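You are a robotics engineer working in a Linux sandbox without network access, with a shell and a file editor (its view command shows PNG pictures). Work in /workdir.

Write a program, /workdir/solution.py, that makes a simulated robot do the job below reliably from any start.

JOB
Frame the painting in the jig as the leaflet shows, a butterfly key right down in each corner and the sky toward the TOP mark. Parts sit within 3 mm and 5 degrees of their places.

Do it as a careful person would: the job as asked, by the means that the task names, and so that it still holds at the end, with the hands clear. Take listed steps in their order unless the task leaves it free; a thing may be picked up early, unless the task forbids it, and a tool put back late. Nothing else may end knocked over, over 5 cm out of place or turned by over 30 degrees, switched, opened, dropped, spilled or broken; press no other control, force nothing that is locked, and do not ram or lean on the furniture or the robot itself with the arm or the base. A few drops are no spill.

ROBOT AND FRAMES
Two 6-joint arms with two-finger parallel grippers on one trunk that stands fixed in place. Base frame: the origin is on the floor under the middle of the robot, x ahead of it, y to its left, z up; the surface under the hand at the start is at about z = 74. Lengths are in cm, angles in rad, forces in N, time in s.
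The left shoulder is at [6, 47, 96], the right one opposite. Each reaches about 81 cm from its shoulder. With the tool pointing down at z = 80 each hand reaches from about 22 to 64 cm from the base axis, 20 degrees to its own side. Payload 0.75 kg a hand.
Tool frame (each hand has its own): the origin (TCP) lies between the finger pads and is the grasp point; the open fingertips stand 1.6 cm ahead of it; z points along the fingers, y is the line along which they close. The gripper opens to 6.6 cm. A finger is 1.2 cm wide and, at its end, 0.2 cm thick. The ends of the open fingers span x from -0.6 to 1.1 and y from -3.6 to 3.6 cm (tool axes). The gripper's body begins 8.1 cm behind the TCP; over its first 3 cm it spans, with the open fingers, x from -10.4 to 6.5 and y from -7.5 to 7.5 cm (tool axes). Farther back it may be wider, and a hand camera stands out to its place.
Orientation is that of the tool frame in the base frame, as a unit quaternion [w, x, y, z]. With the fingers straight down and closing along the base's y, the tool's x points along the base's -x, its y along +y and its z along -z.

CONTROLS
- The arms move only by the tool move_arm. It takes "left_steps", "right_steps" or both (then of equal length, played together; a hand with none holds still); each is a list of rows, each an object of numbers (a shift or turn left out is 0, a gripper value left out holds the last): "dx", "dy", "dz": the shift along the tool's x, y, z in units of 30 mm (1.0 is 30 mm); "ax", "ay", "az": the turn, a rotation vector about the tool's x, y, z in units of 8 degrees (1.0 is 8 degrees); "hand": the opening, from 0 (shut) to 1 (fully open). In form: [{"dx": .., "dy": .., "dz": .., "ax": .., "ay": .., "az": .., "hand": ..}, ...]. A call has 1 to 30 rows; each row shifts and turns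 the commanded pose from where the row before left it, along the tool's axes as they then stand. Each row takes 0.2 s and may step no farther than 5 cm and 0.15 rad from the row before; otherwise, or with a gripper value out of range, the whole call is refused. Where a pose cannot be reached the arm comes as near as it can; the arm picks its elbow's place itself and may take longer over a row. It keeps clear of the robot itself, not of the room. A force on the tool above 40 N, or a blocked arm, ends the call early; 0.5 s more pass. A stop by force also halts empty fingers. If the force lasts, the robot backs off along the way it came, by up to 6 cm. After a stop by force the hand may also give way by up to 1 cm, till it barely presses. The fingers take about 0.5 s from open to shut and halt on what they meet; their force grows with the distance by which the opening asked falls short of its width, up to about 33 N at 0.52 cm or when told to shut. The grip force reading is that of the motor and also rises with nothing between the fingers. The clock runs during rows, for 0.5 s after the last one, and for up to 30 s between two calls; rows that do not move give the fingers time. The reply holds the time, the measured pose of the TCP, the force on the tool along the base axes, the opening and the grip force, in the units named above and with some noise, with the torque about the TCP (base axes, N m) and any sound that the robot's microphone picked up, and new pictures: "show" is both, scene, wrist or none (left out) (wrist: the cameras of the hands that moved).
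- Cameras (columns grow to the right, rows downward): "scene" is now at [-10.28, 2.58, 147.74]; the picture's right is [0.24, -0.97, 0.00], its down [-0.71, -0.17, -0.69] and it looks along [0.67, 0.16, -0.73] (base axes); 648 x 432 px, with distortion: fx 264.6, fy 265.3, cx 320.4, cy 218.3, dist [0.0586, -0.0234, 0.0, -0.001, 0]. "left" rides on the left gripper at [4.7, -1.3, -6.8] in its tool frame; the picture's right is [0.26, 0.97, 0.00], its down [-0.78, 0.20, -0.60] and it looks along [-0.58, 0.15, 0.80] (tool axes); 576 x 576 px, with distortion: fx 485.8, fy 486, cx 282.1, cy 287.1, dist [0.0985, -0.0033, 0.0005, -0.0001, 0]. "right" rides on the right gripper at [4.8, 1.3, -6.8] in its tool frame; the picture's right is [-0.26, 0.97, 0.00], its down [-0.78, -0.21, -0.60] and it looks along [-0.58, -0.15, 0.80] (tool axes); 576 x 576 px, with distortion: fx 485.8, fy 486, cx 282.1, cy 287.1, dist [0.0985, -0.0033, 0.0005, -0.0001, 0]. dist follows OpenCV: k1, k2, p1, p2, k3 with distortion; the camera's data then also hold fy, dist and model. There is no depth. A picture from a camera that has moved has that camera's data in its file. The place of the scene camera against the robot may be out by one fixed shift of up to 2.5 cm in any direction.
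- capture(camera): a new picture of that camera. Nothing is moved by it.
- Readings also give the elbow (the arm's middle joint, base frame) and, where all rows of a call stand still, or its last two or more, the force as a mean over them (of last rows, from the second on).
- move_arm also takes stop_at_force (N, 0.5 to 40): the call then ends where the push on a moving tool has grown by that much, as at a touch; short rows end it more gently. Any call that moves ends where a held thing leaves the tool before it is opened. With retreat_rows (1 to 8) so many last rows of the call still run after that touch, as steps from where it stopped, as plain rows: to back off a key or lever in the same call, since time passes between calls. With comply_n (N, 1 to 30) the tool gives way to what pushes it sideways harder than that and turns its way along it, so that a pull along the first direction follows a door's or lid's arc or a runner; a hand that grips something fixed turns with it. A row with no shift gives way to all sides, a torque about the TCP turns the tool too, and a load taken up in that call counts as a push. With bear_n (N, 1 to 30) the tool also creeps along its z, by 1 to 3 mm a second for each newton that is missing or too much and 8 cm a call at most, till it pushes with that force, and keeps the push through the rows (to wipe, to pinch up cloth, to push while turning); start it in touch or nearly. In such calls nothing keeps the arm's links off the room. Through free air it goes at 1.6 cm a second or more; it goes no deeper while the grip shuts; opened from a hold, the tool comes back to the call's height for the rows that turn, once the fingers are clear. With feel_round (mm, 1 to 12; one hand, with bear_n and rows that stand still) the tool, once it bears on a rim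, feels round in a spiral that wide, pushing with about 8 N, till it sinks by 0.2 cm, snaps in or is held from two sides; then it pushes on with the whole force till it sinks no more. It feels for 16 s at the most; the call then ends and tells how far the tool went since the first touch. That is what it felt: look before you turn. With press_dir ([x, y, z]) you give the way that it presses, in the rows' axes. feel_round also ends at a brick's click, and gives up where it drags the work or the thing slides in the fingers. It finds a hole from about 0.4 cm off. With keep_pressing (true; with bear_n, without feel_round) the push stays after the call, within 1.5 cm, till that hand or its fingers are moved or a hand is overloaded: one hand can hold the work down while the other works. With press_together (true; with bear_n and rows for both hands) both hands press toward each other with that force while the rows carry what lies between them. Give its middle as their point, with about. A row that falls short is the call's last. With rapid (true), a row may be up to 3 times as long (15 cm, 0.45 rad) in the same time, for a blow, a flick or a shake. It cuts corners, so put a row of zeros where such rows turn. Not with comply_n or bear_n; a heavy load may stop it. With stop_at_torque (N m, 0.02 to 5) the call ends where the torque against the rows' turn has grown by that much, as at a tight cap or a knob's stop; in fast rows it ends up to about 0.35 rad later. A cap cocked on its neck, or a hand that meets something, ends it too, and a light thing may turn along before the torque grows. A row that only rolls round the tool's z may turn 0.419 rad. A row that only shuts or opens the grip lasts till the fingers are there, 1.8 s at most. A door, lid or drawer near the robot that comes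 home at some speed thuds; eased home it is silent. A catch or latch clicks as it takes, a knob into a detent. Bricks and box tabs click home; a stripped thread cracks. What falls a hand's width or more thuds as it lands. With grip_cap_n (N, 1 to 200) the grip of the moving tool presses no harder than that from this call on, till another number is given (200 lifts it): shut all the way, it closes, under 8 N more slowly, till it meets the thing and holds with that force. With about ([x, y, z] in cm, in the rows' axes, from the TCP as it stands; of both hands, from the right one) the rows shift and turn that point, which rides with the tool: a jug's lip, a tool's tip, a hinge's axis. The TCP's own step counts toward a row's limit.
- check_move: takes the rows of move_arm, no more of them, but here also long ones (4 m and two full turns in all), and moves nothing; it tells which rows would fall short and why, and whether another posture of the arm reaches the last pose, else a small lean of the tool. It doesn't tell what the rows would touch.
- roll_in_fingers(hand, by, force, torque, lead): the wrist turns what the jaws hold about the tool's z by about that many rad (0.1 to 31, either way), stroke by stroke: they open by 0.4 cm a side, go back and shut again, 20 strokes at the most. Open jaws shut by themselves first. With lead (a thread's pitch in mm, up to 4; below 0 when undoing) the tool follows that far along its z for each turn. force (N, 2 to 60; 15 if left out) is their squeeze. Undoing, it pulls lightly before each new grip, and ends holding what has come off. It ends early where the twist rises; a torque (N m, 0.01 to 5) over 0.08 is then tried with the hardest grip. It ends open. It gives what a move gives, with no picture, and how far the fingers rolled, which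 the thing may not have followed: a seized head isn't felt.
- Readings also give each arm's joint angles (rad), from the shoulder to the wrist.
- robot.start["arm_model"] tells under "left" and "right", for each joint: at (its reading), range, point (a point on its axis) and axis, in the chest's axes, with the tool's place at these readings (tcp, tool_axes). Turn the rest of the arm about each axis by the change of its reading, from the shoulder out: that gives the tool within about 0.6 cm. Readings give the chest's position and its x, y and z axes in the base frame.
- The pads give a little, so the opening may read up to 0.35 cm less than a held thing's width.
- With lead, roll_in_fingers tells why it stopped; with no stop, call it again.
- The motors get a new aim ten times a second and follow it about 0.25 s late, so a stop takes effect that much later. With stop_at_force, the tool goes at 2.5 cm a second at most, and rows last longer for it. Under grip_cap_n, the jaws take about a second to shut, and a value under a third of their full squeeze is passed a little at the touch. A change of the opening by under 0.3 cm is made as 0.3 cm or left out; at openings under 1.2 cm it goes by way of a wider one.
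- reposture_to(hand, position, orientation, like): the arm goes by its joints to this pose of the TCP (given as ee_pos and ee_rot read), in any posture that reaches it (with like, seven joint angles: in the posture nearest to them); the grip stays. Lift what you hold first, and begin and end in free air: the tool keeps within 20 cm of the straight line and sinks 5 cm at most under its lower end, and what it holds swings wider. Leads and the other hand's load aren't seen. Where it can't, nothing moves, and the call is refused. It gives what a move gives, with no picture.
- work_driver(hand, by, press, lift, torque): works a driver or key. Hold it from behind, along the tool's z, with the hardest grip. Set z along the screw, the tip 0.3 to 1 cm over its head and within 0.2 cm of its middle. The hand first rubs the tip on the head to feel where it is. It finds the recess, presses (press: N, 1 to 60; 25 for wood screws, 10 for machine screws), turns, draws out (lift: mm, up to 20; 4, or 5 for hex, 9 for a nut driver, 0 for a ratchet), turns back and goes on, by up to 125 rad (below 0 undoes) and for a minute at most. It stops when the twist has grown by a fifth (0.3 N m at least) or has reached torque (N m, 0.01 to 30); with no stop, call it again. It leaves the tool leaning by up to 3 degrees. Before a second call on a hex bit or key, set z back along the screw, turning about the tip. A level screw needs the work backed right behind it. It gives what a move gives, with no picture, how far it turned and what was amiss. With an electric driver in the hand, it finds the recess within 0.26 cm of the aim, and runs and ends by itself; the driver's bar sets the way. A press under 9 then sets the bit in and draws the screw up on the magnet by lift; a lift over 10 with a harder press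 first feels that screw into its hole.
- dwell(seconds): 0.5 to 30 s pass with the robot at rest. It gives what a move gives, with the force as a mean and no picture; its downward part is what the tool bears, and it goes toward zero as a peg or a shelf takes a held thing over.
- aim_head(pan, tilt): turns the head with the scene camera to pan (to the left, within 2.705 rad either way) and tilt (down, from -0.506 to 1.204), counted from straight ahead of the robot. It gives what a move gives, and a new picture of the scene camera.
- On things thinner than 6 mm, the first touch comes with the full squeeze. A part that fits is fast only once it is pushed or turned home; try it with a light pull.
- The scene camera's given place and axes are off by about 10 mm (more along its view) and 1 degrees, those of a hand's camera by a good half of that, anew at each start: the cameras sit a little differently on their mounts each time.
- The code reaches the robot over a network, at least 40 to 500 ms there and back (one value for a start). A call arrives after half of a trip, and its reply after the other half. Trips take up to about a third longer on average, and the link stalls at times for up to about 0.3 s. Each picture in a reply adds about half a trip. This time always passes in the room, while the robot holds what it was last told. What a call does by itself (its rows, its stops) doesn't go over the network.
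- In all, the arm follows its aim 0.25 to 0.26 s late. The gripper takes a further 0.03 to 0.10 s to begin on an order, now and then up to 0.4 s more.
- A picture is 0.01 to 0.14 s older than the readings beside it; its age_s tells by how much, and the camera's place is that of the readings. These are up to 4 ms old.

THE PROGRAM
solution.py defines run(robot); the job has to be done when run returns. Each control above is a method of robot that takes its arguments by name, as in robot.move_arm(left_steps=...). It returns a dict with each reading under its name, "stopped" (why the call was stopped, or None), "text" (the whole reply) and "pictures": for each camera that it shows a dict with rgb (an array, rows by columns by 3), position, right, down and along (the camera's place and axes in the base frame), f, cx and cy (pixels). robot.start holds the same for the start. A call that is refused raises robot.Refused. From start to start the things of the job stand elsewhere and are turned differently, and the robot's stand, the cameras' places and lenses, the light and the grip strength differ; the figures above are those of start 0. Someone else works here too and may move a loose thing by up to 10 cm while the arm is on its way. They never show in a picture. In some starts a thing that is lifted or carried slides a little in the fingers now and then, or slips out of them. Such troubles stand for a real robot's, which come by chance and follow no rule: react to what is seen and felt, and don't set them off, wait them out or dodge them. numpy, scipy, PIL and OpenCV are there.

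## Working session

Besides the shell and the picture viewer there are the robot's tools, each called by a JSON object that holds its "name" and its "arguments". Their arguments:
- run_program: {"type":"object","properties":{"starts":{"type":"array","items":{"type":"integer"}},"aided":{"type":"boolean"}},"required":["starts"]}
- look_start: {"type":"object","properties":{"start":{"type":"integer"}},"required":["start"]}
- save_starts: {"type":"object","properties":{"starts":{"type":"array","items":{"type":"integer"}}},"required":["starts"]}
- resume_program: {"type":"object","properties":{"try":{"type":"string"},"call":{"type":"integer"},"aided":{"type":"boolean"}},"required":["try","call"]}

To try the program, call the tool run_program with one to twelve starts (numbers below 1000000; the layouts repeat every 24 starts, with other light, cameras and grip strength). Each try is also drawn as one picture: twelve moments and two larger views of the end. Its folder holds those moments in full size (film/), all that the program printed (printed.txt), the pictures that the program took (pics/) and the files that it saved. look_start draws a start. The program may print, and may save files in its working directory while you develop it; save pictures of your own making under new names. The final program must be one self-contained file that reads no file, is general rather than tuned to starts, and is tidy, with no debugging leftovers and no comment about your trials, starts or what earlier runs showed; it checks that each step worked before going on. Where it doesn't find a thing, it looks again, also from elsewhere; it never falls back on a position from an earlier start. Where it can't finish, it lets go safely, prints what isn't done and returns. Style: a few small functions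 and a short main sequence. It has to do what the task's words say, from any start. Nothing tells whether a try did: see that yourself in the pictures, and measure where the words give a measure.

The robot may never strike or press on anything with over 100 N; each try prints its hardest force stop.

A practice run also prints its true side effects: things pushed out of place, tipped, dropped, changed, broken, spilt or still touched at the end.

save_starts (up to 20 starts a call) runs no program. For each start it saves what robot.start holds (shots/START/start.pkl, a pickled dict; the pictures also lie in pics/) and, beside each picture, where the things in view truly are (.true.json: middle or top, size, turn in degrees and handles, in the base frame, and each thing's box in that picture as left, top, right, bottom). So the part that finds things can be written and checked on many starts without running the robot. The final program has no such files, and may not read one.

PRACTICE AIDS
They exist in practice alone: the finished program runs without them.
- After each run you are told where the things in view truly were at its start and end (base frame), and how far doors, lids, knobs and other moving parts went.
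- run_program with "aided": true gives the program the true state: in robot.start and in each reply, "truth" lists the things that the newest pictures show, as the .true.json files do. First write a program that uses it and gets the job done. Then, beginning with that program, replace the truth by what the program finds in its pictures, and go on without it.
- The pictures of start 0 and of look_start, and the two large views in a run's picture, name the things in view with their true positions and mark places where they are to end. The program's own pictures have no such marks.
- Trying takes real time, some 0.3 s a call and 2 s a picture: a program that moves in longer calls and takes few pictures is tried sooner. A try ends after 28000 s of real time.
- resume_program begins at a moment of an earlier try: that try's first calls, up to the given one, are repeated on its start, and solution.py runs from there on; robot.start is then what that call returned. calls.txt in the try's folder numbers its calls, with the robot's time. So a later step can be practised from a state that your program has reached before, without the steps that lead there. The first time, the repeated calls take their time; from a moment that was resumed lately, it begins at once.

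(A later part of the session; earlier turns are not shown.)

```bash
cd /workdir; cat src/g_maps.py src/h_bench.py
```

```text
# ---------------------------------------------------------------- maps of the bench

CELL = 0.25
CORNER = np.array([0.0, -70.0])
GRID = np.stack(np.meshgrid(np.arange(0, 100, CELL), np.arange(-70, 70, CELL)), -1)
WORKTOP = (20, 86, -54, 56)


def disc(radius):
    return cv2.getStructuringElement(cv2.MORPH_ELLIPSE, (2 * int(round(radius)) + 1,) * 2)


def over_grid(picture, mask, z):
    """A mask of pixels, read at each point of the grid at some height."""
    pixels = picture.project(np.dstack([GRID, np.full(GRID.shape[:2], z)]))
    return cv2.remap(mask.astype(np.uint8), pixels.astype(np.float32), None, cv2.INTER_NEAREST)


def large_patches(mask, least):
    _, labels, stats, _ = cv2.connectedComponentsWithStats(mask.astype(np.uint8), connectivity=4)
    return np.isin(labels, 1 + np.flatnonzero(stats[1:, 4] > least))


def bare_table(picture):
    """Mask of the pixels of the scene picture that show the table, with the shaded gaps between slats."""
    colours = against_table(picture)
    grey = cv2.morphologyEx((likeness(colours, "table") > 0.62).astype(np.uint8), cv2.MORPH_OPEN, disc(1))
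    timber = ((colours[..., 0] - colours[..., 2] > 0.35) & (colours[..., 0] > 0)).astype(np.uint8)
    return large_patches(grey | cv2.morphologyEx(timber, cv2.MORPH_BLACKHAT, disc(5)), 1000)


def table_extent(picture):
    bare = over_grid(picture, bare_table(picture), TABLE) * (GRID[..., 0] > 22)
    box = cv2.minAreaRect(cv2.findNonZero(large_patches(bare, 0.03 * bare.sum()).astype(np.uint8)))
    return cv2.fillConvexPoly(np.zeros_like(bare), cv2.boxPoints(box).round().astype(np.int32), 1) > 0


def obstacle_heights(picture, extent, known):
    """Heights of whatever else stands on the table.

    A thing is taken to reach as high as the picture shows no table behind the line up from its foot.
    """
    other = (~bare_table(picture) & ~picture.silhouette(known, 4)).astype(np.uint8)
    other = large_patches(cv2.morphologyEx(other, cv2.MORPH_OPEN, disc(2)), 170)
    standing = cv2.erode(extent.astype(np.uint8), disc(2 / CELL))
    heights = np.zeros(extent.shape, np.float32)
    for z in np.arange(0, 28, 0.7):
        standing &= over_grid(picture, other, TABLE + z)
        heights += 0.7 * standing
    heights = cv2.morphologyEx(heights, cv2.MORPH_OPEN, disc(2))
    heights[GRID[..., 0] < 22] = 4
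    heights[norm(np.abs(GRID) - [6, 47], axis=-1) < 13] = 22
    return TABLE + cv2.dilate(heights, disc(1 / CELL))


def lookup(table, points):
    u, v = np.moveaxis(np.nan_to_num((points[..., :2] - CORNER) / CELL).round().astype(int), -1, 0)
    return table[np.clip(v, 0, table.shape[0] - 1), np.clip(u, 0, table.shape[1] - 1)]


def raised(heights, bodies, margin):
    """A height map with some bodies added, each grown sideways by the margin."""
    layer = np.zeros_like(heights)
    solids = [carry(body.pose, solid) for body in bodies for solid in body.shape.solids]
    for solid in sorted(solids, key=lambda s: s[:, 2].max()):
        corners = ((solid[:, :2] - CORNER) / CELL * 16).round().astype(np.int32)
        cv2.fillConvexPoly(layer, cv2.convexHull(corners), solid[:, 2].max(), shift=4)
    return np.maximum(heights, cv2.dilate(layer, disc(margin / CELL)))


# ---------------------------------------------------------------- the job and what is known of it

SEEN, GLIMPSED = 0.35, 1.5  # how far off a loose part may be when a hand camera, or only the head, has seen it

# Where a part goes, in the jig's frame; its offsets from there at the last look and when it is let go;
# how far beside that way it may be; the rails that it rests on.
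Place = namedtuple("Place", "name kind pose way slack rails")


def rail_place(name, quarter):
    along_blocks, between_mitres = [(0, -0.02, 1.05), (0, -0.07, 0)], [(0, -0.36, 2.0), (0, 0.03, 0)]
    return Place(name, RAILS, turn(2, quarter * np.pi / 2) @ shift(y=-HALF),
                 along_blocks if quarter % 2 else between_mitres, 0.13, ())


def key_place(name, angle, *rails):
    pose = turn(2, angle * DEG) @ planar(HALF * np.sqrt(2) - SOCKET_FROM_TIP, 0, SOCKET_FLOOR, np.pi / 2)
    return Place(name, KEYS, pose, [(0, 0, 1.37), (0, 0, 0.5)], 0.08, rails)


def straight_down(place):
    """The same place, reached without any care for what is next to it."""
    return place._replace(way=np.outer((1, 0), place.pose[2, :3]), slack=0.5)


TOP, BOTTOM, LEFT, RIGHT = FRAME = (rail_place("top rail", 1), rail_place("bottom rail", 3),
                                    rail_place("left rail", 2), rail_place("right rail", 0))
PLACES = [*FRAME,
          key_place("top right key", -45, TOP, RIGHT), key_place("top left key", 45, TOP, LEFT),
          key_place("bottom right key", -135, BOTTOM, RIGHT), key_place("bottom left key", 135, BOTTOM, LEFT),
          Place("barn panel", BARNS, shift(0, 3, LEDGE_TOP), [(0, 0, 1.2), (0, 0, 0.1)], 0.13, FRAME),
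          Place("spruce panel", SPRUCES, shift(0, -3, LEDGE_TOP), [(0, -0.03, 1.2), (0, 0.02, 0.65)], 0.13, FRAME)]


class Part:
    """A rail, key or panel. `doubt` is how far off its pose may be."""

    def __init__(self, kind, pose, doubt):
        self.kind, self.shape, self.pose, self.doubt = kind, kind.shape, pose, doubt
        self.misfits = 0  # how often it has been found not to sit right

    def middle(self):
        return carry(self.pose, self.shape.middle)

    def on_table(self):
        return np.allclose(self.pose, self.shape.resting(self.pose, TABLE), atol=1e-3)

    def play(self, doubt, rise=0.0):
        """Twists by which it may lie elsewhere on its floor, or be lifted off it."""
        half = self.shape.size / 2
        turns = 0.6 * np.array([rise, rise, doubt]) / np.maximum(half[[1, 0, 0]], (1.1, 1.1, 2.5))
        return wobble(planar(*self.middle(), yaw_of(self.pose)), [doubt, doubt, rise], turns)


class Bench:
    """The arms, the jig, the parts and what else stands about."""

    def __init__(self, robot):
        self.robot = robot
        self.arms = [Arm(robot, "left"), Arm(robot, "right")]
        self.jig, self.extent, self.head_fix = None, None, np.eye(4)
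        self.obstacles = np.full(GRID.shape[:2], TABLE + 16, np.float32)
        self.loose, self.fitted = [], {}
        self.lost_at, self.fallen, self.key_fell, self.setbacks = np.zeros(3), [], False, 0

    def fixed(self):
        return [self.jig, *self.fitted.values()] if self.jig else []

    def bodies(self, without=None):
        return [body for body in self.fixed() + self.loose if body is not without]

    def unfilled(self):
        return [place for place in PLACES if place.name not in self.fitted]

    def missing(self, kind):
        """How many parts of a kind are not accounted for."""
        known = [*self.fitted.values(), *(part for part in self.loose if part.doubt <= SEEN)]
        return sum(place.kind is kind for place in PLACES) - sum(part.kind is kind for part in known)

    def known(self, without=None):
        return [body for body in self.bodies(without) if getattr(body, "doubt", 0) <= SEEN]

    def lose(self, part):
        """Keep of a part only where it last was. If that was not on the table, it may have fallen anyhow."""
        self.lost_at = part.middle()
        self.loose = [other for other in self.loose if other is not part]
        self.fitted = {name: other for name, other in self.fitted.items() if other is not part}
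        if part.on_table():
            self.loose.append(Part(part.kind, part.pose, GLIMPSED))
        else:
            self.fallen.append(part)
            self.key_fell |= part.kind is KEYS

    def goal(self, place):
        """Where a part belongs, given how the jig and the rails under it lie."""
        frames = [self.fitted[rail.name].pose @ inv(rail.pose) for rail in place.rails] or [self.jig.pose]
        return flattened(np.mean(frames, axis=0), self.jig.pose[2, 3]) @ place.pose

    def room(self, without=None):
        """Height maps with a tight, an easy and a wide margin round everything."""
        heights = raised(self.obstacles, self.bodies(without), 0)
        return [cv2.dilate(heights, disc(margin / CELL)) for margin in (0.25, 0.75, 2)]


def overlaps(part, bodies, share=0.1):
    """Whether more than a share of a part, seen from above, lies over one of some bodies."""
    middle = part.shape.middle
    inside = np.concatenate([middle + size * (part.shape.points[::3] - middle) for size in (0.3, 0.6, 0.8)])
    inside = carry(part.pose, inside)
    for body in bodies:
        inside[:, 2] = carry(body.pose, body.shape.solids[0].mean(0))[2]
        if (body.shape.gap(carry(inv(body.pose), inside)) < 0).mean() > share:
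            return True
    return False


def clearance(part, bodies):
    """How far a part is from the nearest of some bodies or the table; below zero where it reaches into one."""
    points = carry(part.pose, part.shape.points)
    return min(points[:, 2].min() - TABLE, *(b.shape.gap(carry(inv(b.pose), points)).min() for b in bodies))


def flattened(pose, z):
    return planar(pose[0, 3], pose[1, 3], z, yaw_of(pose))


def apart(a, b):
    return norm(a[:2, 3] - b[:2, 3])


# ---------------------------------------------------------------- looking with a hand

MATCH = 0.42  # least score of a true match


def matches(fit, least=MATCH):
    return fit.score > least and fit.count >= 20


def in_sight(picture, body, border=4):
    """The share of a body that lies within a picture."""
    return picture.shows(picture.project(carry(body.pose, body.shape.points)), border).mean()


def in_hand(arm):
    if arm.held:
        arm.held.pose = arm.tool() @ arm.grip
    return [arm.held] if arm.held else []


def check_grip(arm, picture):
    """Measure how the held part sits in the fingers: about as it was taken, unless it has slid."""
    tool, best = arm.tool(), None
    job = picture, [Body(arm.held.shape, tool @ arm.taken)], fingers(tool, arm.gap)
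    for play, rock in ((1, 2.5 if arm.held.kind is KEYS else 1), (4, 4), (10, 7)):
        modes = wobble(tool @ shift(TIP[0], 0, 1.2), [0.1 * play, 0.06, 0.08 * play],
                       np.array([rock, 1.5 * play, rock]) * DEG)
        fit = align([job], modes)
        if matches(fit, best.score + 0.05 if best else MATCH):
            best, arm.grip = fit, inv(tool) @ fit.motion @ job[1][0].pose
            arm.taken = arm.grip if play > 1 else arm.taken
        if fit.score > 0.65:
            break


def expect(bench, arm, picture, part):
    """Match a part that should lie in the jig, and give it up if a good view shows nothing like it there."""
    fit = align([(picture, [part], bench.bodies(part) + in_hand(arm))], part.play(0.12))
    if picture.anchored and fit.count > 120 and fit.score < 0.31:
        bench.lose(part)
        raise Trouble(f"a {part.kind.name} in the jig has been shifted")
    return fit


def check_hand(bench, arm, picture):
    """Measure where the hand is from the jig and what is in it, and then how the rails have shifted."""
    fit = align([(picture, bench.fixed(), bench.loose + in_hand(arm))], arm.modes())
    picture.anchored = matches(fit, 0.36) and fit.count >= 40
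    if not picture.anchored:
        return
    rails = [part for part in bench.fitted.values() if part.kind is RAILS and in_sight(picture, part) > 0.08]
    arm.learn(picture, fit, wobble(arm.tool(), 0.15, 0.5 * DEG) if rails else STILL)
    for body, play in [(bench.jig, STILL)] * bool(rails) + [(rail, rail.play(0.12)) for rail in rails]:
        fit = align([(picture, [body], bench.bodies(body) + in_hand(arm))], np.r_[arm.modes(), play])
        if matches(fit) and fit.count > 60:
            arm.learn(picture, fit, play)
    for rail in rails:
        fit = expect(bench, arm, picture, rail)
        if matches(fit) and fit.count > 60:
            rail.pose = fit.motion @ rail.pose


def stands_out(picture, body, others):
    """Whether a picture shows a body in a warmer colour than the table, and no timber round about it."""
    colours = against_table(picture)
    warmth, free = colours[..., 0] - colours[..., 2], picture.clear & ~picture.silhouette(others, 3)
    around = picture.silhouette([body], 12) & ~picture.silhouette([body], 5) & free
    return (np.median(warmth[picture.silhouette([body]) & picture.clear]) > 0.03
            and (warmth[around] > 0.14).sum() <= 0.25 * around.sum())


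def pale_on_rails(bench, picture, least=1.6):
    """Mask of the pixels that should show a fitted rail, but are much paler than most of those."""
    rails = picture.silhouette([part for part in bench.fitted.values() if part.kind is RAILS]) & picture.clear
    light = picture.smooth.mean(-1)
    return rails & (light > least * np.median(light[rails])) if rails.any() else rails


def is_socket(bench, picture, key):
    """Whether what looks like a key is only the dark socket of its shape."""
    rails = [part for part in bench.fitted.values() if part.kind is RAILS]
    both = picture.silhouette([key]) & picture.silhouette(rails) & picture.clear
    return both.sum() > 200 and pale_on_rails(bench, picture, 1.3)[both].mean() < 0.25


def check_in_jig(bench, picture, part, floor, doubt):
    """Measure how a part lies in the jig: flat on its floor, unless the picture clearly tells otherwise."""
    def attempt(guess, rise):
        fit = align([(picture, [guess], bench.bodies(part))], guess.play(doubt, rise))
        return fit, Body(part.shape, fit.motion @ guess.pose)

    fit, found = attempt(Part(part.kind, flattened(part.pose, floor), SEEN), 0)
    other, askew = attempt(part, 0.08 if part.kind is KEYS else 0.3)
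    lift = (carry(askew.pose, part.shape.corners) - part.shape.corners)[:, 2].max() - floor
    if other.score > fit.score + 0.05 and (lift > 0.17 or not matches(fit, 0.5)):
        fit, found = other, askew
    if not (picture.anchored and matches(fit)):
        return False
    if part.kind is KEYS and (fit.score < 0.5 or is_socket(bench, picture, found)):
        return False
    part.pose = found.pose
    return True


def name_panel(picture, part):
    """Give a panel the motif and the way up that its colours show."""
    colours, mixes = against_table(picture), RANDOM.dirichlet(np.full(4, 0.5), 300)

    def agreement(kind, pose):
        total = 0
        for colour, weight, outline in kind.patches:
            pixels = picture.project(carry(pose, mixes @ level(outline, PANEL_HEIGHT)))
            u, v = pixels[picture.shows(pixels)].round().astype(int).T
            total += weight * likeness(colours[v, u], colour).sum()
        return total

    ways = itertools.product((BARNS, SPRUCES), (part.pose, part.pose @ turn(2, np.pi)))
    part.kind, part.pose = max(ways, key=lambda way: agreement(*way))


def is_new_part(bench, picture, part, found, fit, flat):
    """Whether a first match is beyond doubt: it rests on enough edges, takes up free room, and has its colour."""
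    if (fit.score - 0.3) * np.sqrt(fit.count) < 2.3:
        return False
    if flat:
        return (not overlaps(found, bench.known(part))
                and (part.kind is not KEYS or fit.score > 0.6 or stands_out(picture, found, bench.bodies(part))))
    return -0.4 < clearance(found, bench.known(part)) < 0.6 and not (part.kind is KEYS and is_socket(bench, picture, found))


OVERTURNED = shift(z=KEY_HEIGHT) @ turn(0, np.pi)


def check_part(bench, arm, picture, part, guesses=None, flat=True):
    """Measure where a loose part lies, starting from some guesses. The table tells the hand's height too."""
    flat, new = flat and part.on_table(), part.doubt > SEEN
    rise = 0 if flat else 0.25 * part.doubt * np.sqrt(part.shape.size[0])

    def attempt(pose):
        guess = Part(part.kind, pose, part.doubt)
        fit = align([(picture, [guess], bench.bodies(part))], np.r_[arm.modes(), guess.play(part.doubt, rise)])
        return fit, Part(part.kind, fit.motion @ pose, part.doubt)

    fit, found = max(map(attempt, guesses or [part.pose]), key=lambda pair: pair[0].score * (pair[0].count >= 45))
    if part.kind is KEYS and (bench.key_fell or found.pose[2, 2] < 0.9):
        other = attempt(inv(fit.motion) @ found.pose @ OVERTURNED)
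        if other[0].score > fit.score + 0.02:
            fit, found = other
    if fit.score < (0.52 if flat else 0.47) or fit.count < 45:
        return False
    if new and not is_new_part(bench, picture, part, found, fit, flat):
        return False
    if flat:
        seen, guess = inv(picture.pose) @ found.pose, Part(part.kind, inv(fit.motion) @ found.pose, SEEN)
        arm.learn(picture, fit, guess.play(2 * part.doubt, 0.02))
        found.pose = part.shape.resting(picture.pose @ seen, TABLE)
    part.pose, part.doubt = found.pose, SEEN
    if new and part.shape is PANEL:
        name_panel(picture, part)
    return True


def observe(bench, arm):
    """Take a picture with a hand and learn from it how that hand and its load stand."""
    picture = arm.look()
    if arm.held:
        check_grip(arm, picture)
    picture.blank(fingers(arm.tool(), arm.gap))
    check_hand(bench, arm, picture)
    in_hand(arm)
    return picture
```

```bash
cd /workdir; cat src/i_plan.py
```

```text
# ---------------------------------------------------------------- room for the hand

BODY = np.array([(x, y, -8.1) for x in (-2.5, 2.5) for y in (-7.5, -4, 0, 4, 7.5)]
                + [(x, y, z) for y in (-3, 0, 3) for x, z in (
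                    (3.6, -4.85), (6.5, -6), (6.5, -8.5), (-6, -8.6), (-9.5, -9.6), (-10.4, -11.1))]
                + [(4.5 * np.cos(a), 4.5 * np.sin(a), z) for z in (-13, -17, -21) for a in np.arange(6) * np.pi / 3])
STAND = np.array([18.0, 85.5])  # the robot keeps its hands ahead of this x or above this z
SPARE = np.array([0.07, 0.04, 0.07, 0.07, 0.07, 0.07])  # kept free at the ends of each joint's range
LIFT = np.array([0, -1, 0, 0, 1, 0]) / 55  # joint turns that raise the tool by about 1 cm


def finger_points(gap):
    tip, root = FINGER.solids[0][:4], FINGER.solids[0][4:]
    blade = np.concatenate([tip + share * (root - tip) for share in (0, 0.1, 0.2, 0.35, 0.6, 1)])
    blade = np.r_[blade, [tip.mean(0)]] + [0, gap / 2, 0]
    return np.r_[blade, blade * [1, -1, 1]]


def carry_all(poses, points):
    return points @ poses[..., :3, :3].swapaxes(-1, -2) + poses[..., None, :3, 3]


def over(heights, tools, points):
    """For each tool pose, the least height of some points of the tool over a map."""
    placed = carry_all(tools, points)
    return (placed[..., 2] - lookup(heights, placed)).min(-1)


def arm_over(heights, arm, q, tools):
    """The least height of the forearm over a map, or the hand's distance from the robot's stand if that is less."""
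    joints = links(arm.sign, q)
    elbow, wrist = joints[2][..., :3, 3] + arm.error[SHOULDER], tools[..., :3, 3] - HAND * tools[..., :3, 2]
    line = wrist[..., None, :] + np.linspace(0, 1, 9)[:, None] * (elbow - wrist)[..., None, :]
    forearm = np.concatenate([line + side for side in ([3, 0, -4], [0, 3, -4], [0, -3, -4])], -2)
    hand = carry_all(joints[-1], np.r_[BODY, finger_points(OPEN)[::3]])
    return np.minimum((forearm[..., 2] - lookup(heights, forearm)).min(-1), (hand[..., ::2] - STAND).max(-1).min(-1))


def awkwardness(arm, room, tools, gap):
    """How hard each tool pose is to reach and how cramped it is; infinite where it cannot be had."""
    tight, easy, wide = room
    q = arm.rough_joints(tools)
    possible = within_limits(q, SPARE) & (q[..., 2] > 0.45) & (q[..., 4] > 0.35)
    q, tools, blades = q[possible], tools[possible], finger_points(gap)
    body, roomy = (np.minimum(over(heights, tools, BODY), arm_over(heights, arm, q, tools)) for heights in (tight, wide))
    cost = (np.maximum(0.85 - q[:, 2], 0) * 7 + np.maximum(0.7 - q[:, 4], 0) * 5 + np.maximum(np.abs(q[:, 5]) - 2.8, 0) * 4
            + np.maximum(q[:, 1] - 1.14, 0) * 40 + np.clip(2 - roomy, 0, 2) + 5 * (roomy < 0.3)
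            + 1.5 * (over(easy, tools, blades) < 0.05))
    costs = np.full(possible.shape, np.inf)
    costs[possible] = np.where((body > 0.8) & (over(tight, tools, blades) > 0.05), cost, np.inf)
    return costs


def park_pose(arm):
    return inverse(arm.sign, shift(26, 50 * arm.sign, 102) @ pointing(0, 0))


def travel(bench, arm, q, gap=None):
    """Go to joint readings, lifted as far as things on the way ask for, with the other arm parked."""
    for other in bench.arms:
        if other is not arm and np.abs(other.q - park_pose(other)).max() > 0.1:
            route(bench, other, park_pose(other))
    route(bench, arm, q, gap)


def route(bench, arm, q, gap=None):
    tight, _, wide = bench.room()
    points = np.r_[BODY, finger_points(arm.gap), finger_points(arm.gap if gap is None else gap)]
    if arm.held:
        points = np.r_[points, carry(arm.grip, arm.held.shape.points[::8])]

    def risk(stops):
        if not within_limits(stops[1:3]).all():
            return np.inf
        path = np.concatenate([np.linspace(a, b, n) for a, b, n in zip(stops, stops[1:], (4, 40, 4))])
        tools = arm.rough_tools(path)
        near = np.minimum(over(wide, tools, points), arm_over(wide, arm, path, tools))
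        return (np.clip(1.5 - near[4:-4], 0, 4).sum() + 10 * np.clip(-over(tight, tools, points), 0, 2).sum()
                + 0.03 * (norm(stops[1] - stops[0]) + norm(stops[3] - stops[2])) / norm(LIFT))

    lifts = (0, 2, 4, 7, 11, 16, 24)
    stops = min((np.array([arm.q, arm.q + up * LIFT, q + down * LIFT, q]) for up in lifts for down in lifts), key=risk)
    arm.follow([stops[i] for i in (1, 2, 3) if (stops[i] != stops[i - 1]).any()], 3.0 if arm.held else 4.2, gap)


def vantage(bench, point, distance, arms, unlike=None):
    """An arm and joint readings from which its camera has a good view of a point, else a poorer one."""
    room = bench.room()
    roomy = cv2.dilate(room[2], disc(4 / CELL))
    for farther, steepest in ((1, 10), (1.2, 20), (1.45, 30), (1.8, 30)):
        headings, tilts = (v.ravel() * DEG for v in np.meshgrid(range(0, 360, 20), range(-30, steepest + 1, 10)))
        choices = []
        for arm in arms:
            target = carry(arm.mount @ turn(0, 7 * DEG), [0, 0, distance * farther])
            tools = shift(*point) @ pointing(headings, tilts) @ shift(*-target)
            q = np.nan_to_num(arm.rough_joints(tools))
            costs = awkwardness(arm, room, tools, OPEN) + (tilts / DEG + 30) / 25 + 0.3 * np.abs(q - arm.q).sum(1)
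            costs += 0.3 * np.clip(8 - over(roomy, tools, np.r_[BODY, finger_points(OPEN)]), 0, 10)
            if unlike is not None:
                costs += 4 * np.maximum(1 - np.abs(q - unlike).max(1) / 1.3, 0)
            choices.append((costs.min(), arm, q[costs.argmin()]))
        cost, arm, q = min(choices, key=lambda choice: choice[0])
        if np.isfinite(cost):
            return arm, q
    raise Trouble("no hand gets a view of that spot")


# ---------------------------------------------------------------- grips and routes

# The tool's pose in the part's frame, the width gripped, the opening on the way in, and what speaks against it.
Grip = namedtuple("Grip", "tool width opening cost")
SIGHT = np.array([-0.29, 0, 0.96])  # coming in along this axis of the tool, the camera keeps its target in view


TILTS = (-40, -35, -30, -24, -18, -10, 0, 10, 20, 28, 35)


def grips_across(middle, offsets, width, opening, cost=0.0, tilts=TILTS, roll=0):
    """Grips that close along the y axis of a pose, the lower corners of the fingertips level with it."""
    grips = []
    for x, flip, tilt in itertools.product(offsets, (0, np.pi), tilts):
        lean = tilt * DEG
        tool = (middle @ shift(x) @ turn(0, roll * DEG) @ planar(0, 0, 0.5 * abs(np.sin(lean)), flip)
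                @ shift(0.3 * np.tan(lean)) @ pointing(0, lean) @ shift(*-TIP))
        grips.append(Grip(tool, width, opening, cost + (tilt / 32) ** 2 + max(tilt + 10, 0) / 14 + abs(x) / 4))
    return grips


GRIPS = {RAILS.name: grips_across(shift(0, 1.5, 1.0), (-4.6, -1.4, 0, 1.4, 4.6), RAIL_FACE, 4.1)
         + grips_across(shift(0, 1.5, 0.78), (-1.4, 0, 1.4), 3.1, 4.6, 10, TILTS[1:9], 16)
         + grips_across(shift(0, 2.15, 0.95), (-1.4, 0, 1.4), 4.4, 5.9, 12, TILTS[1:9], -15),
         KEYS.name: grips_across(shift(z=0.85), (0,), 1.0, 2.4, 0.7, TILTS[5:])
         + grips_across(shift(z=0.85), (0,), 1.0, 2.4, 4, TILTS[:5])
         + grips_across(shift(z=0.6), (0,), 1.1, 2.4, 4, (-45, 40, 45))
         + grips_across(planar(0, 0, 0.85, np.pi / 2), (0,), 2.17, 3.3, 0, TILTS[5:])
         + grips_across(planar(0, 0, 0.85, np.pi / 2), (0,), 2.17, 3.3, 2, TILTS[:5])
         + grips_across(planar(0, 0, 0.6, np.pi / 2), (0,), 2.17, 3.3, 2, (-45, 40, 45)),
         BARNS.name: grips_across(shift(z=1.1), (-3, -1.5, 0, 1.5, 3), 5.85, OPEN),
         SPRUCES.name: grips_across(shift(z=1.48), (-1.5, 0, 1.5), 5.85, OPEN)}


ALL_ROUND = [Grip(shift(*KEY.middle) @ axes @ turn(2, flip) @ turn(1, angle * DEG) @ shift(*-TIP - (0, 0, short)),
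                  width, width + 1.2, 6 * short + 2 * (width < 2))
             for axes, width in ((turn(2, np.pi / 2), 2.17), (np.eye(4), 1.1), (turn(0, np.pi / 2), KEY_HEIGHT))
             for flip in (0, np.pi) for angle in range(0, 360, 10) for short in (0, 0.35)]


def grips_all_round(key):
    """Grips on a key in whatever posture: across its ends, its waist or its faces, from any side that is up."""
    uprights = key.pose[2, :3] @ np.array([grip.tool[:3, :3] for grip in ALL_ROUND])
    return [grip._replace(cost=grip.cost + 8 * (1 + down + abs(roll)))
            for grip, (_, roll, down) in zip(ALL_ROUND, uprights) if down < -0.7]


def backed_off(tools, rise):
    """Tool poses drawn back along the line of sight until they are higher by `rise`."""
    way = tools[..., :3, :3] @ SIGHT
    moved = tools.copy()
    moved[..., :3, 3] += way * rise / way[..., 2:]
    return moved


def picking_costs(arm, room, pose, grips):
    costs = np.zeros(len(grips))
    for opening in {grip.opening for grip in grips}:
        some = np.array([grip.opening == opening for grip in grips])
        tools = pose @ np.array([grip.tool for grip in grips])[some]
        lows = [tools, backed_off(tools, 1), backed_off(tools, 2), shift(z=3) @ tools]
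        costs[some] = np.maximum(awkwardness(arm, room, np.array(lows), opening).max(0),
                                 awkwardness(arm, room, np.array([backed_off(tools, r) for r in (3.2, 6.5)]), OPEN).max(0))
    return costs


def putting_costs(arm, room, pose, way, grips):
    costs = np.zeros(len(grips))
    stops = np.array([shift(z=3.3) @ pose @ shift(*way[0]), pose @ shift(*way[0]), pose @ shift(*way[1])])
    for width in {grip.width for grip in grips}:
        some = np.array([grip.width == width for grip in grips])
        tools = stops[:, None] @ np.array([grip.tool for grip in grips])[some]
        costs[some] = awkwardness(arm, room, tools, width + 0.6).max(0)
    return costs


def variants(place):
    """Ways to put a part down at its place, each with what speaks against it.

    A key goes in either way round. The top rail may lie askew, with one tip near its corner, to be pushed home.
    """
    ways = [(0, place)]
    if place.kind is KEYS:
        ways.append((0, place._replace(pose=place.pose @ turn(2, np.pi))))
    if place is TOP or place is BOTTOM:
        for end, angle in itertools.product((1, -1), (12, 17, 22, 27, 32)):
            askew = shift(end * (HALF - 0.3), 0.35) @ turn(2, -end * angle * DEG) @ shift(-end * HALF)
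            ways.append((1.5 + angle / 12, straight_down(place._replace(pose=place.pose @ askew))))
    return ways


def stopovers(bench, part, room, posture=np.eye(4)):
    """Free spots on the table where a part can be put down and gripped anew, in random order."""
    posture = part.shape.lowered(posture, 0)
    spots = np.array([planar(x, y, TABLE, yaw * DEG) for x in np.arange(27, 66, 2.0)
                      for y in np.arange(-36, 37, 2.0) for yaw in range(0, 360, 15)])
    outline = carry(posture, np.r_[part.shape.points[::10], part.shape.corners]) * [1, 1, 0]
    off_table = cv2.dilate(np.where(bench.extent, 0, 99).astype(np.float32), disc(4 / CELL))
    free = np.maximum(cv2.dilate(room[1], disc(0.75 / CELL)), off_table)
    spots = spots[over(free, spots, outline[::4]) > -0.1]
    spots = RANDOM.permutation(spots[over(free, spots, outline) > -0.1])[:600]
    return [straight_down(Place("table", part.kind, pose, None, 0, ())) for pose in inv(bench.jig.pose) @ spots @ posture]


def rightings(key):
    """Postures in which to put a key down, and what speaks against each. It tips back the last bit by itself."""
    up = key.pose[2, :3]
    axis, sense = (1, -np.sign(up[0])) if abs(up[0]) > abs(up[1]) + 0.3 else (0, 1 if up[1] > 0 else -1)
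    return [(cost, turn(axis, sense * angle * DEG)) for cost, angle in ((0, 0), (1, 15), (20, 90), (21, 105), (40, 180))]


DETOUR = 3.0  # what speaks against putting a part down on the way


def own_costs(bench, grips):
    """What speaks against each grip. After repeated setbacks chance has a say, so that other grips get a turn."""
    return np.array([grip.cost for grip in grips]) + RANDOM.uniform(0, 2 * max(bench.setbacks - 1, 0), len(grips))


def legs(bench, part, place, detours):
    """Possible next legs of a part's way, straight home or by way of the table, as (cost, part, arm, grip, place)."""
    grips, room = GRIPS[part.kind.name], bench.room(without=part)
    own = own_costs(bench, grips)
    if overlaps(Body(part.shape, bench.goal(place)), [b for b in bench.loose if b is not part and not b.on_table()]):
        return
    picks, puts = [own + picking_costs(arm, room, part.pose, grips) for arm in bench.arms], []
    for arm, pick_costs in zip(bench.arms, picks):
        ways = [(extra + putting_costs(arm, room, bench.goal(way), way.way, grips), way) for extra, way in variants(place)]
        puts.append(own + np.min([costs for costs, _ in ways], axis=0))
        for costs, way in ways:
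            yield (pick_costs + costs).min(), part, arm, grips[(pick_costs + costs).argmin()], way
    for stop in stopovers(bench, part, room)[:detours * np.isfinite(np.min(picks))]:
        pose = bench.goal(stop)
        second = min((costs + picking_costs(arm, room, pose, grips)).min() for arm, costs in zip(bench.arms, puts))
        for arm, pick_costs in zip(bench.arms, picks):
            first = pick_costs + putting_costs(arm, room, pose, stop.way, grips)
            yield first.min() + second + DETOUR, part, arm, grips[first.argmin()], stop


def righting_cost(bench, room, pose):
    """How hard it is to take a key, once it rests, by a grip that lets the hand turn it toward upright."""
    key = Part(KEYS, KEY.resting(pose, TABLE), SEEN)
    grips = sorted(grips_all_round(key), key=lambda grip: grip.tool[2, 2])
    grips = [grip for grip in grips if grip.tool[2, 2] < grips[0].tool[2, 2] + 0.05]
    return min(picking_costs(arm, room, key.pose, grips).min() for arm in bench.arms)


def righting_legs(bench, key):
    """Legs that bring a key which has fallen to a free spot on the table, and nearer to upright."""
    room, grips = bench.room(without=key), grips_all_round(key)
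    for arm in bench.arms:
        picks = own_costs(bench, grips) + picking_costs(arm, room, key.pose, grips)
        usable, picks = list(itertools.compress(grips, np.isfinite(picks))), picks[np.isfinite(picks)]
        for extra, posture in rightings(key) if usable else ():
            for stop in stopovers(bench, key, room, posture)[:200]:
                costs = picks + putting_costs(arm, room, bench.goal(stop), stop.way, usable)
                if np.isfinite(costs.min()):
                    onward = righting_cost(bench, room, bench.goal(stop))
                    yield costs.min() + extra + onward, key, arm, usable[costs.argmin()], stop


def plan(bench, parts, place):
    """The part, arm, grip and place of the best next leg, or None."""
    upright = [part for part in parts if part.pose[2, 2] > (0.93 if part.kind is KEYS else 0)]
    for options, good_enough in (((leg for part in upright for leg in legs(bench, part, place, 0)), 7),
                                 ((leg for part in upright for leg in legs(bench, part, place, 250)), np.inf),
                                 ((leg for key in parts if key.kind is KEYS for leg in righting_legs(bench, key)), np.inf)):
        cost, *leg = min(options, key=lambda leg: leg[0], default=[np.inf])
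        if cost < good_enough:
            return leg
    return None


def set_aside(bench, arm):
    """A free spot on the table nearby where an arm can put down what it holds."""
    part, = in_hand(arm)
    room, grip = bench.room(), Grip(inv(arm.grip), arm.gap, OPEN, 0)
    choices = [(extra + putting_costs(arm, room, bench.goal(stop), stop.way, [grip])[0]
                + 0.05 * apart(bench.goal(stop), part.pose), stop)
               for extra, posture in (rightings(part) if part.kind is KEYS else [(0, np.eye(4))])
               for stop in stopovers(bench, part, room, posture)]
    return min(choices, key=lambda choice: choice[0])[1]
```

```bash
cd /workdir; cat src/j_search.py src/z_main.py
```

```text
# ---------------------------------------------------------------- searching

KINDS = (BARNS, SPRUCES, RAILS, KEYS)
LIKELY = {BARNS.name: 0.45, SPRUCES.name: 0.42, RAILS.name: 0.55, KEYS.name: 0.45}  # least score of a hint
TURNS = {RAILS.name: (np.eye(4), shift(y=3.8) @ turn(2, np.pi)), KEYS.name: turn(2, np.arange(6) * 30 * DEG)}
LYING = [turn(2, yaw * DEG) @ turn(axis, np.pi / 2) for axis in (0, 1) for yaw in range(0, 360, 15)]
ANYHOW = [*LYING, *turn(2, np.arange(12) * 15 * DEG),
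          *(screw(np.r_[0, 0, 0, spin]) for spin in Rotation.random(300, random_state=1).as_rotvec())]


def round_about(point, reach):
    return point[0] - reach, point[0] + reach, point[1] - reach, point[1] + reach


def quartered(count):
    """The jig given some quarter turns about the middle of its plate."""
    return shift(0.9) @ turn(2, count * np.pi / 2) @ shift(-0.9)


def find_jig(picture, area, extent):
    """The jig's pose as a picture shows it, or None."""
    guess = spot(picture, JIGS, area, extent, floor=TABLE + PLATE, most=1)[0][1]
    tries = []
    for pose in (guess @ quartered(count) for count in range(4)):
        modes = np.r_[wobble(pose, [0.8, 0.8, 0], [0, 0, 3 * DEG]), wobble(picture.pose, 1.0, 1.2 * DEG)]
        fit = align([(picture, [Body(JIG, pose)], [])], modes)
        tries.append((fit.score + 0.04 * pose[0, 0], fit, pose))
    _, fit, pose = max(tries, key=lambda t: t[0])
    return fit.motion @ pose if matches(fit, 0.3) else None


def head_picture(bench):
    for arm in bench.arms:
        route(bench, arm, park_pose(arm))
    picture = Picture(bench.robot.aim_head(pan=0.0, tilt=0.85)["pictures"]["scene"])
    picture.pose = bench.head_fix @ picture.pose
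    return picture


def survey(bench, picture):
    """Note from the head's picture where parts seem to lie and what else stands about."""
    bench.loose = [part for part in bench.loose if part.doubt <= SEEN]
    bench.extent = area = table_extent(picture)
    for kind in KINDS:
        if kind is KEYS:
            bench.obstacles = obstacle_heights(picture, bench.extent, bench.bodies())
            area = area & (bench.obstacles < TABLE + 0.5)
        for _ in range(bench.missing(kind) + 2 * (kind is KEYS and bench.missing(kind) > 0)):
            score, pose = spot(picture, kind, WORKTOP, area, bench.bodies(), most=1)[0]
            if score > LIKELY[kind.name]:
                bench.loose.append(Part(kind, pose, GLIMPSED))


def meet_jig(bench, arm):
    """Let an arm learn from two or more views of the jig where it stands toward it."""
    views, last = 0, None
    for _ in range(6):
        last = vantage(bench, bench.jig.pose[:3, 3], 36 - 8 * (views > 0), [arm], last)[1]
        travel(bench, arm, last, OPEN)
        picture = arm.look()
        picture.blank(fingers(arm.tool(), arm.gap))
        if not views:
            seen = find_jig(picture, round_about(bench.jig.pose[:2, 3], 12), bench.extent | True)
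            if seen is None:
                continue
            count = round(wrap(yaw_of(seen) - yaw_of(bench.jig.pose)) / (np.pi / 2))
            bench.jig = Body(JIG, bench.jig.pose @ quartered(count))
            arm.learn(picture, align_from(picture, bench.jig, seen))
        check_hand(bench, arm, picture)
        views += picture.anchored
        if views == 2:
            return
    raise DeadEnd(f"the {arm.side} hand does not make out the jig")


def align_from(picture, body, seen):
    """The fit of a body that is known to show at about some other pose."""
    fit = align([(picture, [Body(body.shape, seen)], [])], wobble(seen, 0.2, 0.5 * DEG))
    return fit._replace(motion=fit.motion @ seen @ inv(body.pose), weight=fit.weight / 100)


def get_bearings(bench):
    for arm in bench.arms:
        arm.regain()
        arm.find_mount()
    for _ in range(3):
        picture = head_picture(bench)
        seen = find_jig(picture, WORKTOP, table_extent(picture))
        if seen is not None:
            break
    else:
        raise DeadEnd("the jig is not to be seen")
    bench.jig = Body(JIG, flattened(seen, TABLE + PLATE))
    bench.head_fix = bench.jig.pose @ inv(seen)
    picture.pose = bench.head_fix @ picture.pose
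    survey(bench, picture)
    for arm in bench.arms:
        meet_jig(bench, arm)


def key_guesses(picture, middle, ways, most):
    """Those of some ways for a key to lie near a point that fit a picture's edges best, each at its best spot."""
    steps, found = np.array(list(itertools.product(range(-20, 21, 2), repeat=2))), []
    for way in ways:
        pose = shift(*middle) @ way @ shift(*-KEY.middle)
        outline = Outline(picture, [Body(KEY, pose)], [], np.eye(4))
        merits = picture.edge_sum(picture.project(outline.points) + steps[:, None], outline.bins, 2)
        there = picture.on_plane(picture.project(middle) + steps[merits.argmax()], middle[2])[0]
        found.append((merits.max() / (len(outline.points) + 10), shift(*there - middle) @ pose))
    return [pose for _, pose in sorted(found, key=lambda pair: -pair[0])[:most]]


def first_guesses(picture, part):
    """Poses on the table from which to match a part that has been spotted by its colour."""
    guesses = [part.pose @ start for start in TURNS.get(part.kind.name, [np.eye(4)])]
    if part.kind is KEYS:
        guesses += [KEY.lowered(pose, TABLE) for pose in key_guesses(picture, part.middle(), LYING, 3)]
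    return guesses


def look_at(bench, point, distance, unlike=None):
    arm, q = vantage(bench, point, distance, bench.arms, unlike)
    travel(bench, arm, q, OPEN)
    return arm, observe(bench, arm)


def note_parts(bench, arm, picture, area):
    """Note afresh all parts that lie on the table in full view."""
    def in_view(part):
        return in_sight(picture, part, 12) > 0.8

    bench.loose = [part for part in bench.loose if not in_view(part)
                   or part.doubt <= SEEN and (not part.on_table() or check_part(bench, arm, picture, part))]
    for kind in KINDS:
        known = bench.known()
        for score, pose in spot(picture, kind, area, bench.extent, known, most=4):
            part = Part(kind, pose, 1.0)
            if score > 0.8 * LIKELY[kind.name] and in_view(part) and not overlaps(part, known, 0.4):
                hints = [b for b in bench.loose if b.doubt > SEEN and (overlaps(part, [b]) or overlaps(b, [part]))]
                bench.loose = [b for b in bench.loose if b not in hints]
                found = check_part(bench, arm, picture, part, first_guesses(picture, part))
                bench.loose += [part] if found else hints
                known += [part] * found


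def inspect(bench, point, distance):
    """Look for parts round a spot on the table, if a hand can."""
    try:
        arm, picture = look_at(bench, (*point[:2], TABLE), distance)
    except Trouble:
        return
    note_parts(bench, arm, picture, round_about(point, 0.7 * distance))


def odd_spots(bench, picture, near, most=9):
    """Points, just over whatever lies there, where a picture shows what nothing known accounts for."""
    known, drawn = bench.known(), np.zeros(picture.rgb.shape[:2], np.uint8)
    u, v = picture.project(Outline(picture, known, [], np.eye(4)).points).round().astype(int).T
    drawn[v, u] = 1
    odd = picture.edge_map(1).max(0) ** 2 * (cv2.dilate(drawn, disc(5)) == 0) + 0.3 * pale_on_rails(bench, picture)
    odd = cv2.GaussianBlur((odd * ~picture.silhouette([b for b in known if b.shape is KEY], 4)).astype(np.float32), (0, 0), 14)
    floors = raised(np.full_like(bench.obstacles, TABLE), known, 0)
    points = np.dstack([GRID, floors + 0.7])[bench.extent & (bench.obstacles < TABLE + 0.5)]
    points = points[picture.shows(picture.project(points), 20)]
    u, v = picture.project(points).round().astype(int).T
    merits = odd[v, u] / (1 + norm(points - near, axis=1) / 8)
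    for _ in range(most * (len(points) > 0)):
        yield points[merits.argmax()]
        merits[norm(points - points[merits.argmax()], axis=1) < 1.8] = -1


def fallen_guesses(bench, picture, lost):
    """Sets of poses from which to match a part that has fallen: at an empty place, or anyhow and on anything."""
    kind = lost.kind
    for place in bench.unfilled():
        if place.kind is kind and set(bench.fitted) >= {rail.name for rail in place.rails}:
            if apart(bench.goal(place), lost.pose) < 6:
                yield 0.4, [shift(z=rise) @ bench.goal(place) for rise in (0, 0.5, 1)]
    if kind is KEYS:
        for middle in odd_spots(bench, picture, lost.middle()):
            yield 0.8, key_guesses(picture, middle, ANYHOW, 4)
        return
    alike = [body for body in bench.known() if body.shape is kind.shape]
    for _, pose in spot(picture, kind, round_about(lost.middle(), 14), bench.extent, alike, TABLE + PLATE, 2):
        yield 1.0, [shift(z=rise) @ pose @ start for start in TURNS.get(kind.name, [np.eye(4)]) for rise in (0, 0.8, 1.8)]


def find_fallen(bench, lost):
    """Look from several sides for a part that has fallen, so that it is in nobody's way unseen."""
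    before, last = bench.known(), None
    for distance in (20, 26, 22, 30) if lost.kind is KEYS else (28, 34, 28):
        arm, picture = look_at(bench, (*lost.middle()[:2], TABLE + PLATE), distance, last)
        note_parts(bench, arm, picture, round_about(lost.middle(), 0.7 * distance))
        new = [part for part in bench.loose if part.kind is lost.kind and not any(part is b for b in before)]
        if bench.missing(lost.kind) <= 0:
            return
        for doubt, guesses in fallen_guesses(bench, picture, lost):
            part = Part(lost.kind, guesses[0], doubt)
            if check_part(bench, arm, picture, part, guesses, flat=False):
                return bench.loose.append(part)
        if any(part.doubt <= SEEN and (part.pose[2, 2] < 0.9 or apart(part.pose, lost.pose) < 5) for part in new):
            return
        last = arm.q


def searches(bench, kind):
    """The loose parts of a kind as they turn up: by the hints at hand, by a new survey, by looking everywhere."""
    sweep = sorted(itertools.product((35, 51, 67), range(-36, 37, 18)), key=lambda p: norm(p - bench.lost_at[:2]))
    for search in ["hints", "survey", *sweep]:
        if search == "survey":
            survey(bench, head_picture(bench))
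        elif search != "hints":
            inspect(bench, search, 30)
        for hint in [part for part in bench.loose if part.kind is kind and part.doubt > SEEN]:
            if hint in bench.loose and bench.missing(kind) > 0:
                bench.loose.remove(hint)
                inspect(bench, hint.middle(), 20 if kind is KEYS else 27)
        if seen := [part for part in bench.loose if part.kind is kind and part.doubt <= SEEN]:
            yield seen


def next_leg(bench, place):
    """The next leg toward filling a place. What lies in the jig or askew goes first."""
    for parts in searches(bench, place.kind):
        if leg := plan(bench, [part for part in parts if not part.on_table()], place) or plan(bench, parts, place):
            return leg
    raise DeadEnd(f"no {place.kind.name} is to be had")


# ---------------------------------------------------------------- the job

def nearly_home(bench, part, place):
    beside, above = misfit(bench, part, place)
    return part.kind is place.kind and part.doubt <= SEEN and beside < 0.45 and above < 0.75


def bring(bench, place):
    """Put a part down at its place, by way of the table if need be. Tells the arm and the part."""
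    for part in bench.loose:
        if not part.on_table() and nearly_home(bench, part, place) and not (part.misfits and plan(bench, [part], place)):
            return bench.arms[0], part
    for _ in range(6):
        part, arm, grip, way = next_leg(bench, place)
        pick(bench, arm, part, grip)
        put(bench, arm, way)
        if way.name == place.name:
            return arm, part
    raise Trouble(f"the {place.kind.name} cannot be handed on")


def seat(bench, arm, part, place):
    """See to it that a part sits right at its place, and note it as fitted."""
    if not (seat_key if part.kind is KEYS else seat_flat)(bench, arm, part, place):
        part.misfits += 1
        if part.misfits < 3 or not nearly_home(bench, part, place):
            raise Trouble(f"the {place.name} does not sit right")
        print(f"The {place.name} may not sit quite right.")
    bench.loose.remove(part)
    bench.fitted[place.name] = part


def review_rails(bench):
    """Seat anew the rails that no key holds yet, for they may have been knocked."""
    keyed = {rail.name for place in PLACES if place.name in bench.fitted for rail in place.rails}
    for place in FRAME:
        if place.name in bench.fitted and place.name not in keyed:
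            bench.loose.append(bench.fitted.pop(place.name))
            seat(bench, bench.arms[0], bench.loose[-1], place)


def empty_hands(bench):
    """Leave both hands empty and clear of things. Tells whether a part had to be set aside."""
    holding = False
    for arm in bench.arms:
        if arm.held and arm.slipped:
            bench.lose(let_go(bench, arm))
        elif arm.tool()[2, 3] < TABLE + 6.3:
            rise(arm)
        if arm.held:
            put(bench, arm, set_aside(bench, arm))
            holding = True
    return holding


def fill_next(bench):
    """Clear up after any trouble, then fill the first place that is empty."""
    if empty_hands(bench):
        review_rails(bench)
    while bench.fallen:
        find_fallen(bench, bench.fallen.pop())
    place = bench.unfilled()[0]
    seat(bench, *bring(bench, place), place)
    bench.setbacks = 0


def withdraw(bench):
    for _ in range(3):
        try:
            empty_hands(bench)
            for arm in bench.arms:
                route(bench, arm, park_pose(arm))
            return
        except Trouble as trouble:
            print("On withdrawing:", trouble)


def run(robot):
    bench, patience, ready = Bench(robot), 24, False
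    while bench.unfilled() and patience > 0:
        try:
            if not ready:
                get_bearings(bench)
                ready = True
            fill_next(bench)
        except (Trouble, ValueError) as trouble:
            print(f"At the {bench.unfilled()[0].name}: {trouble}")
            bench.setbacks += 1
            patience -= 9 if isinstance(trouble, DeadEnd) else 1
    withdraw(bench)
    if bench.unfilled():
        print("Not done:", ", ".join(place.name for place in bench.unfilled()))
```

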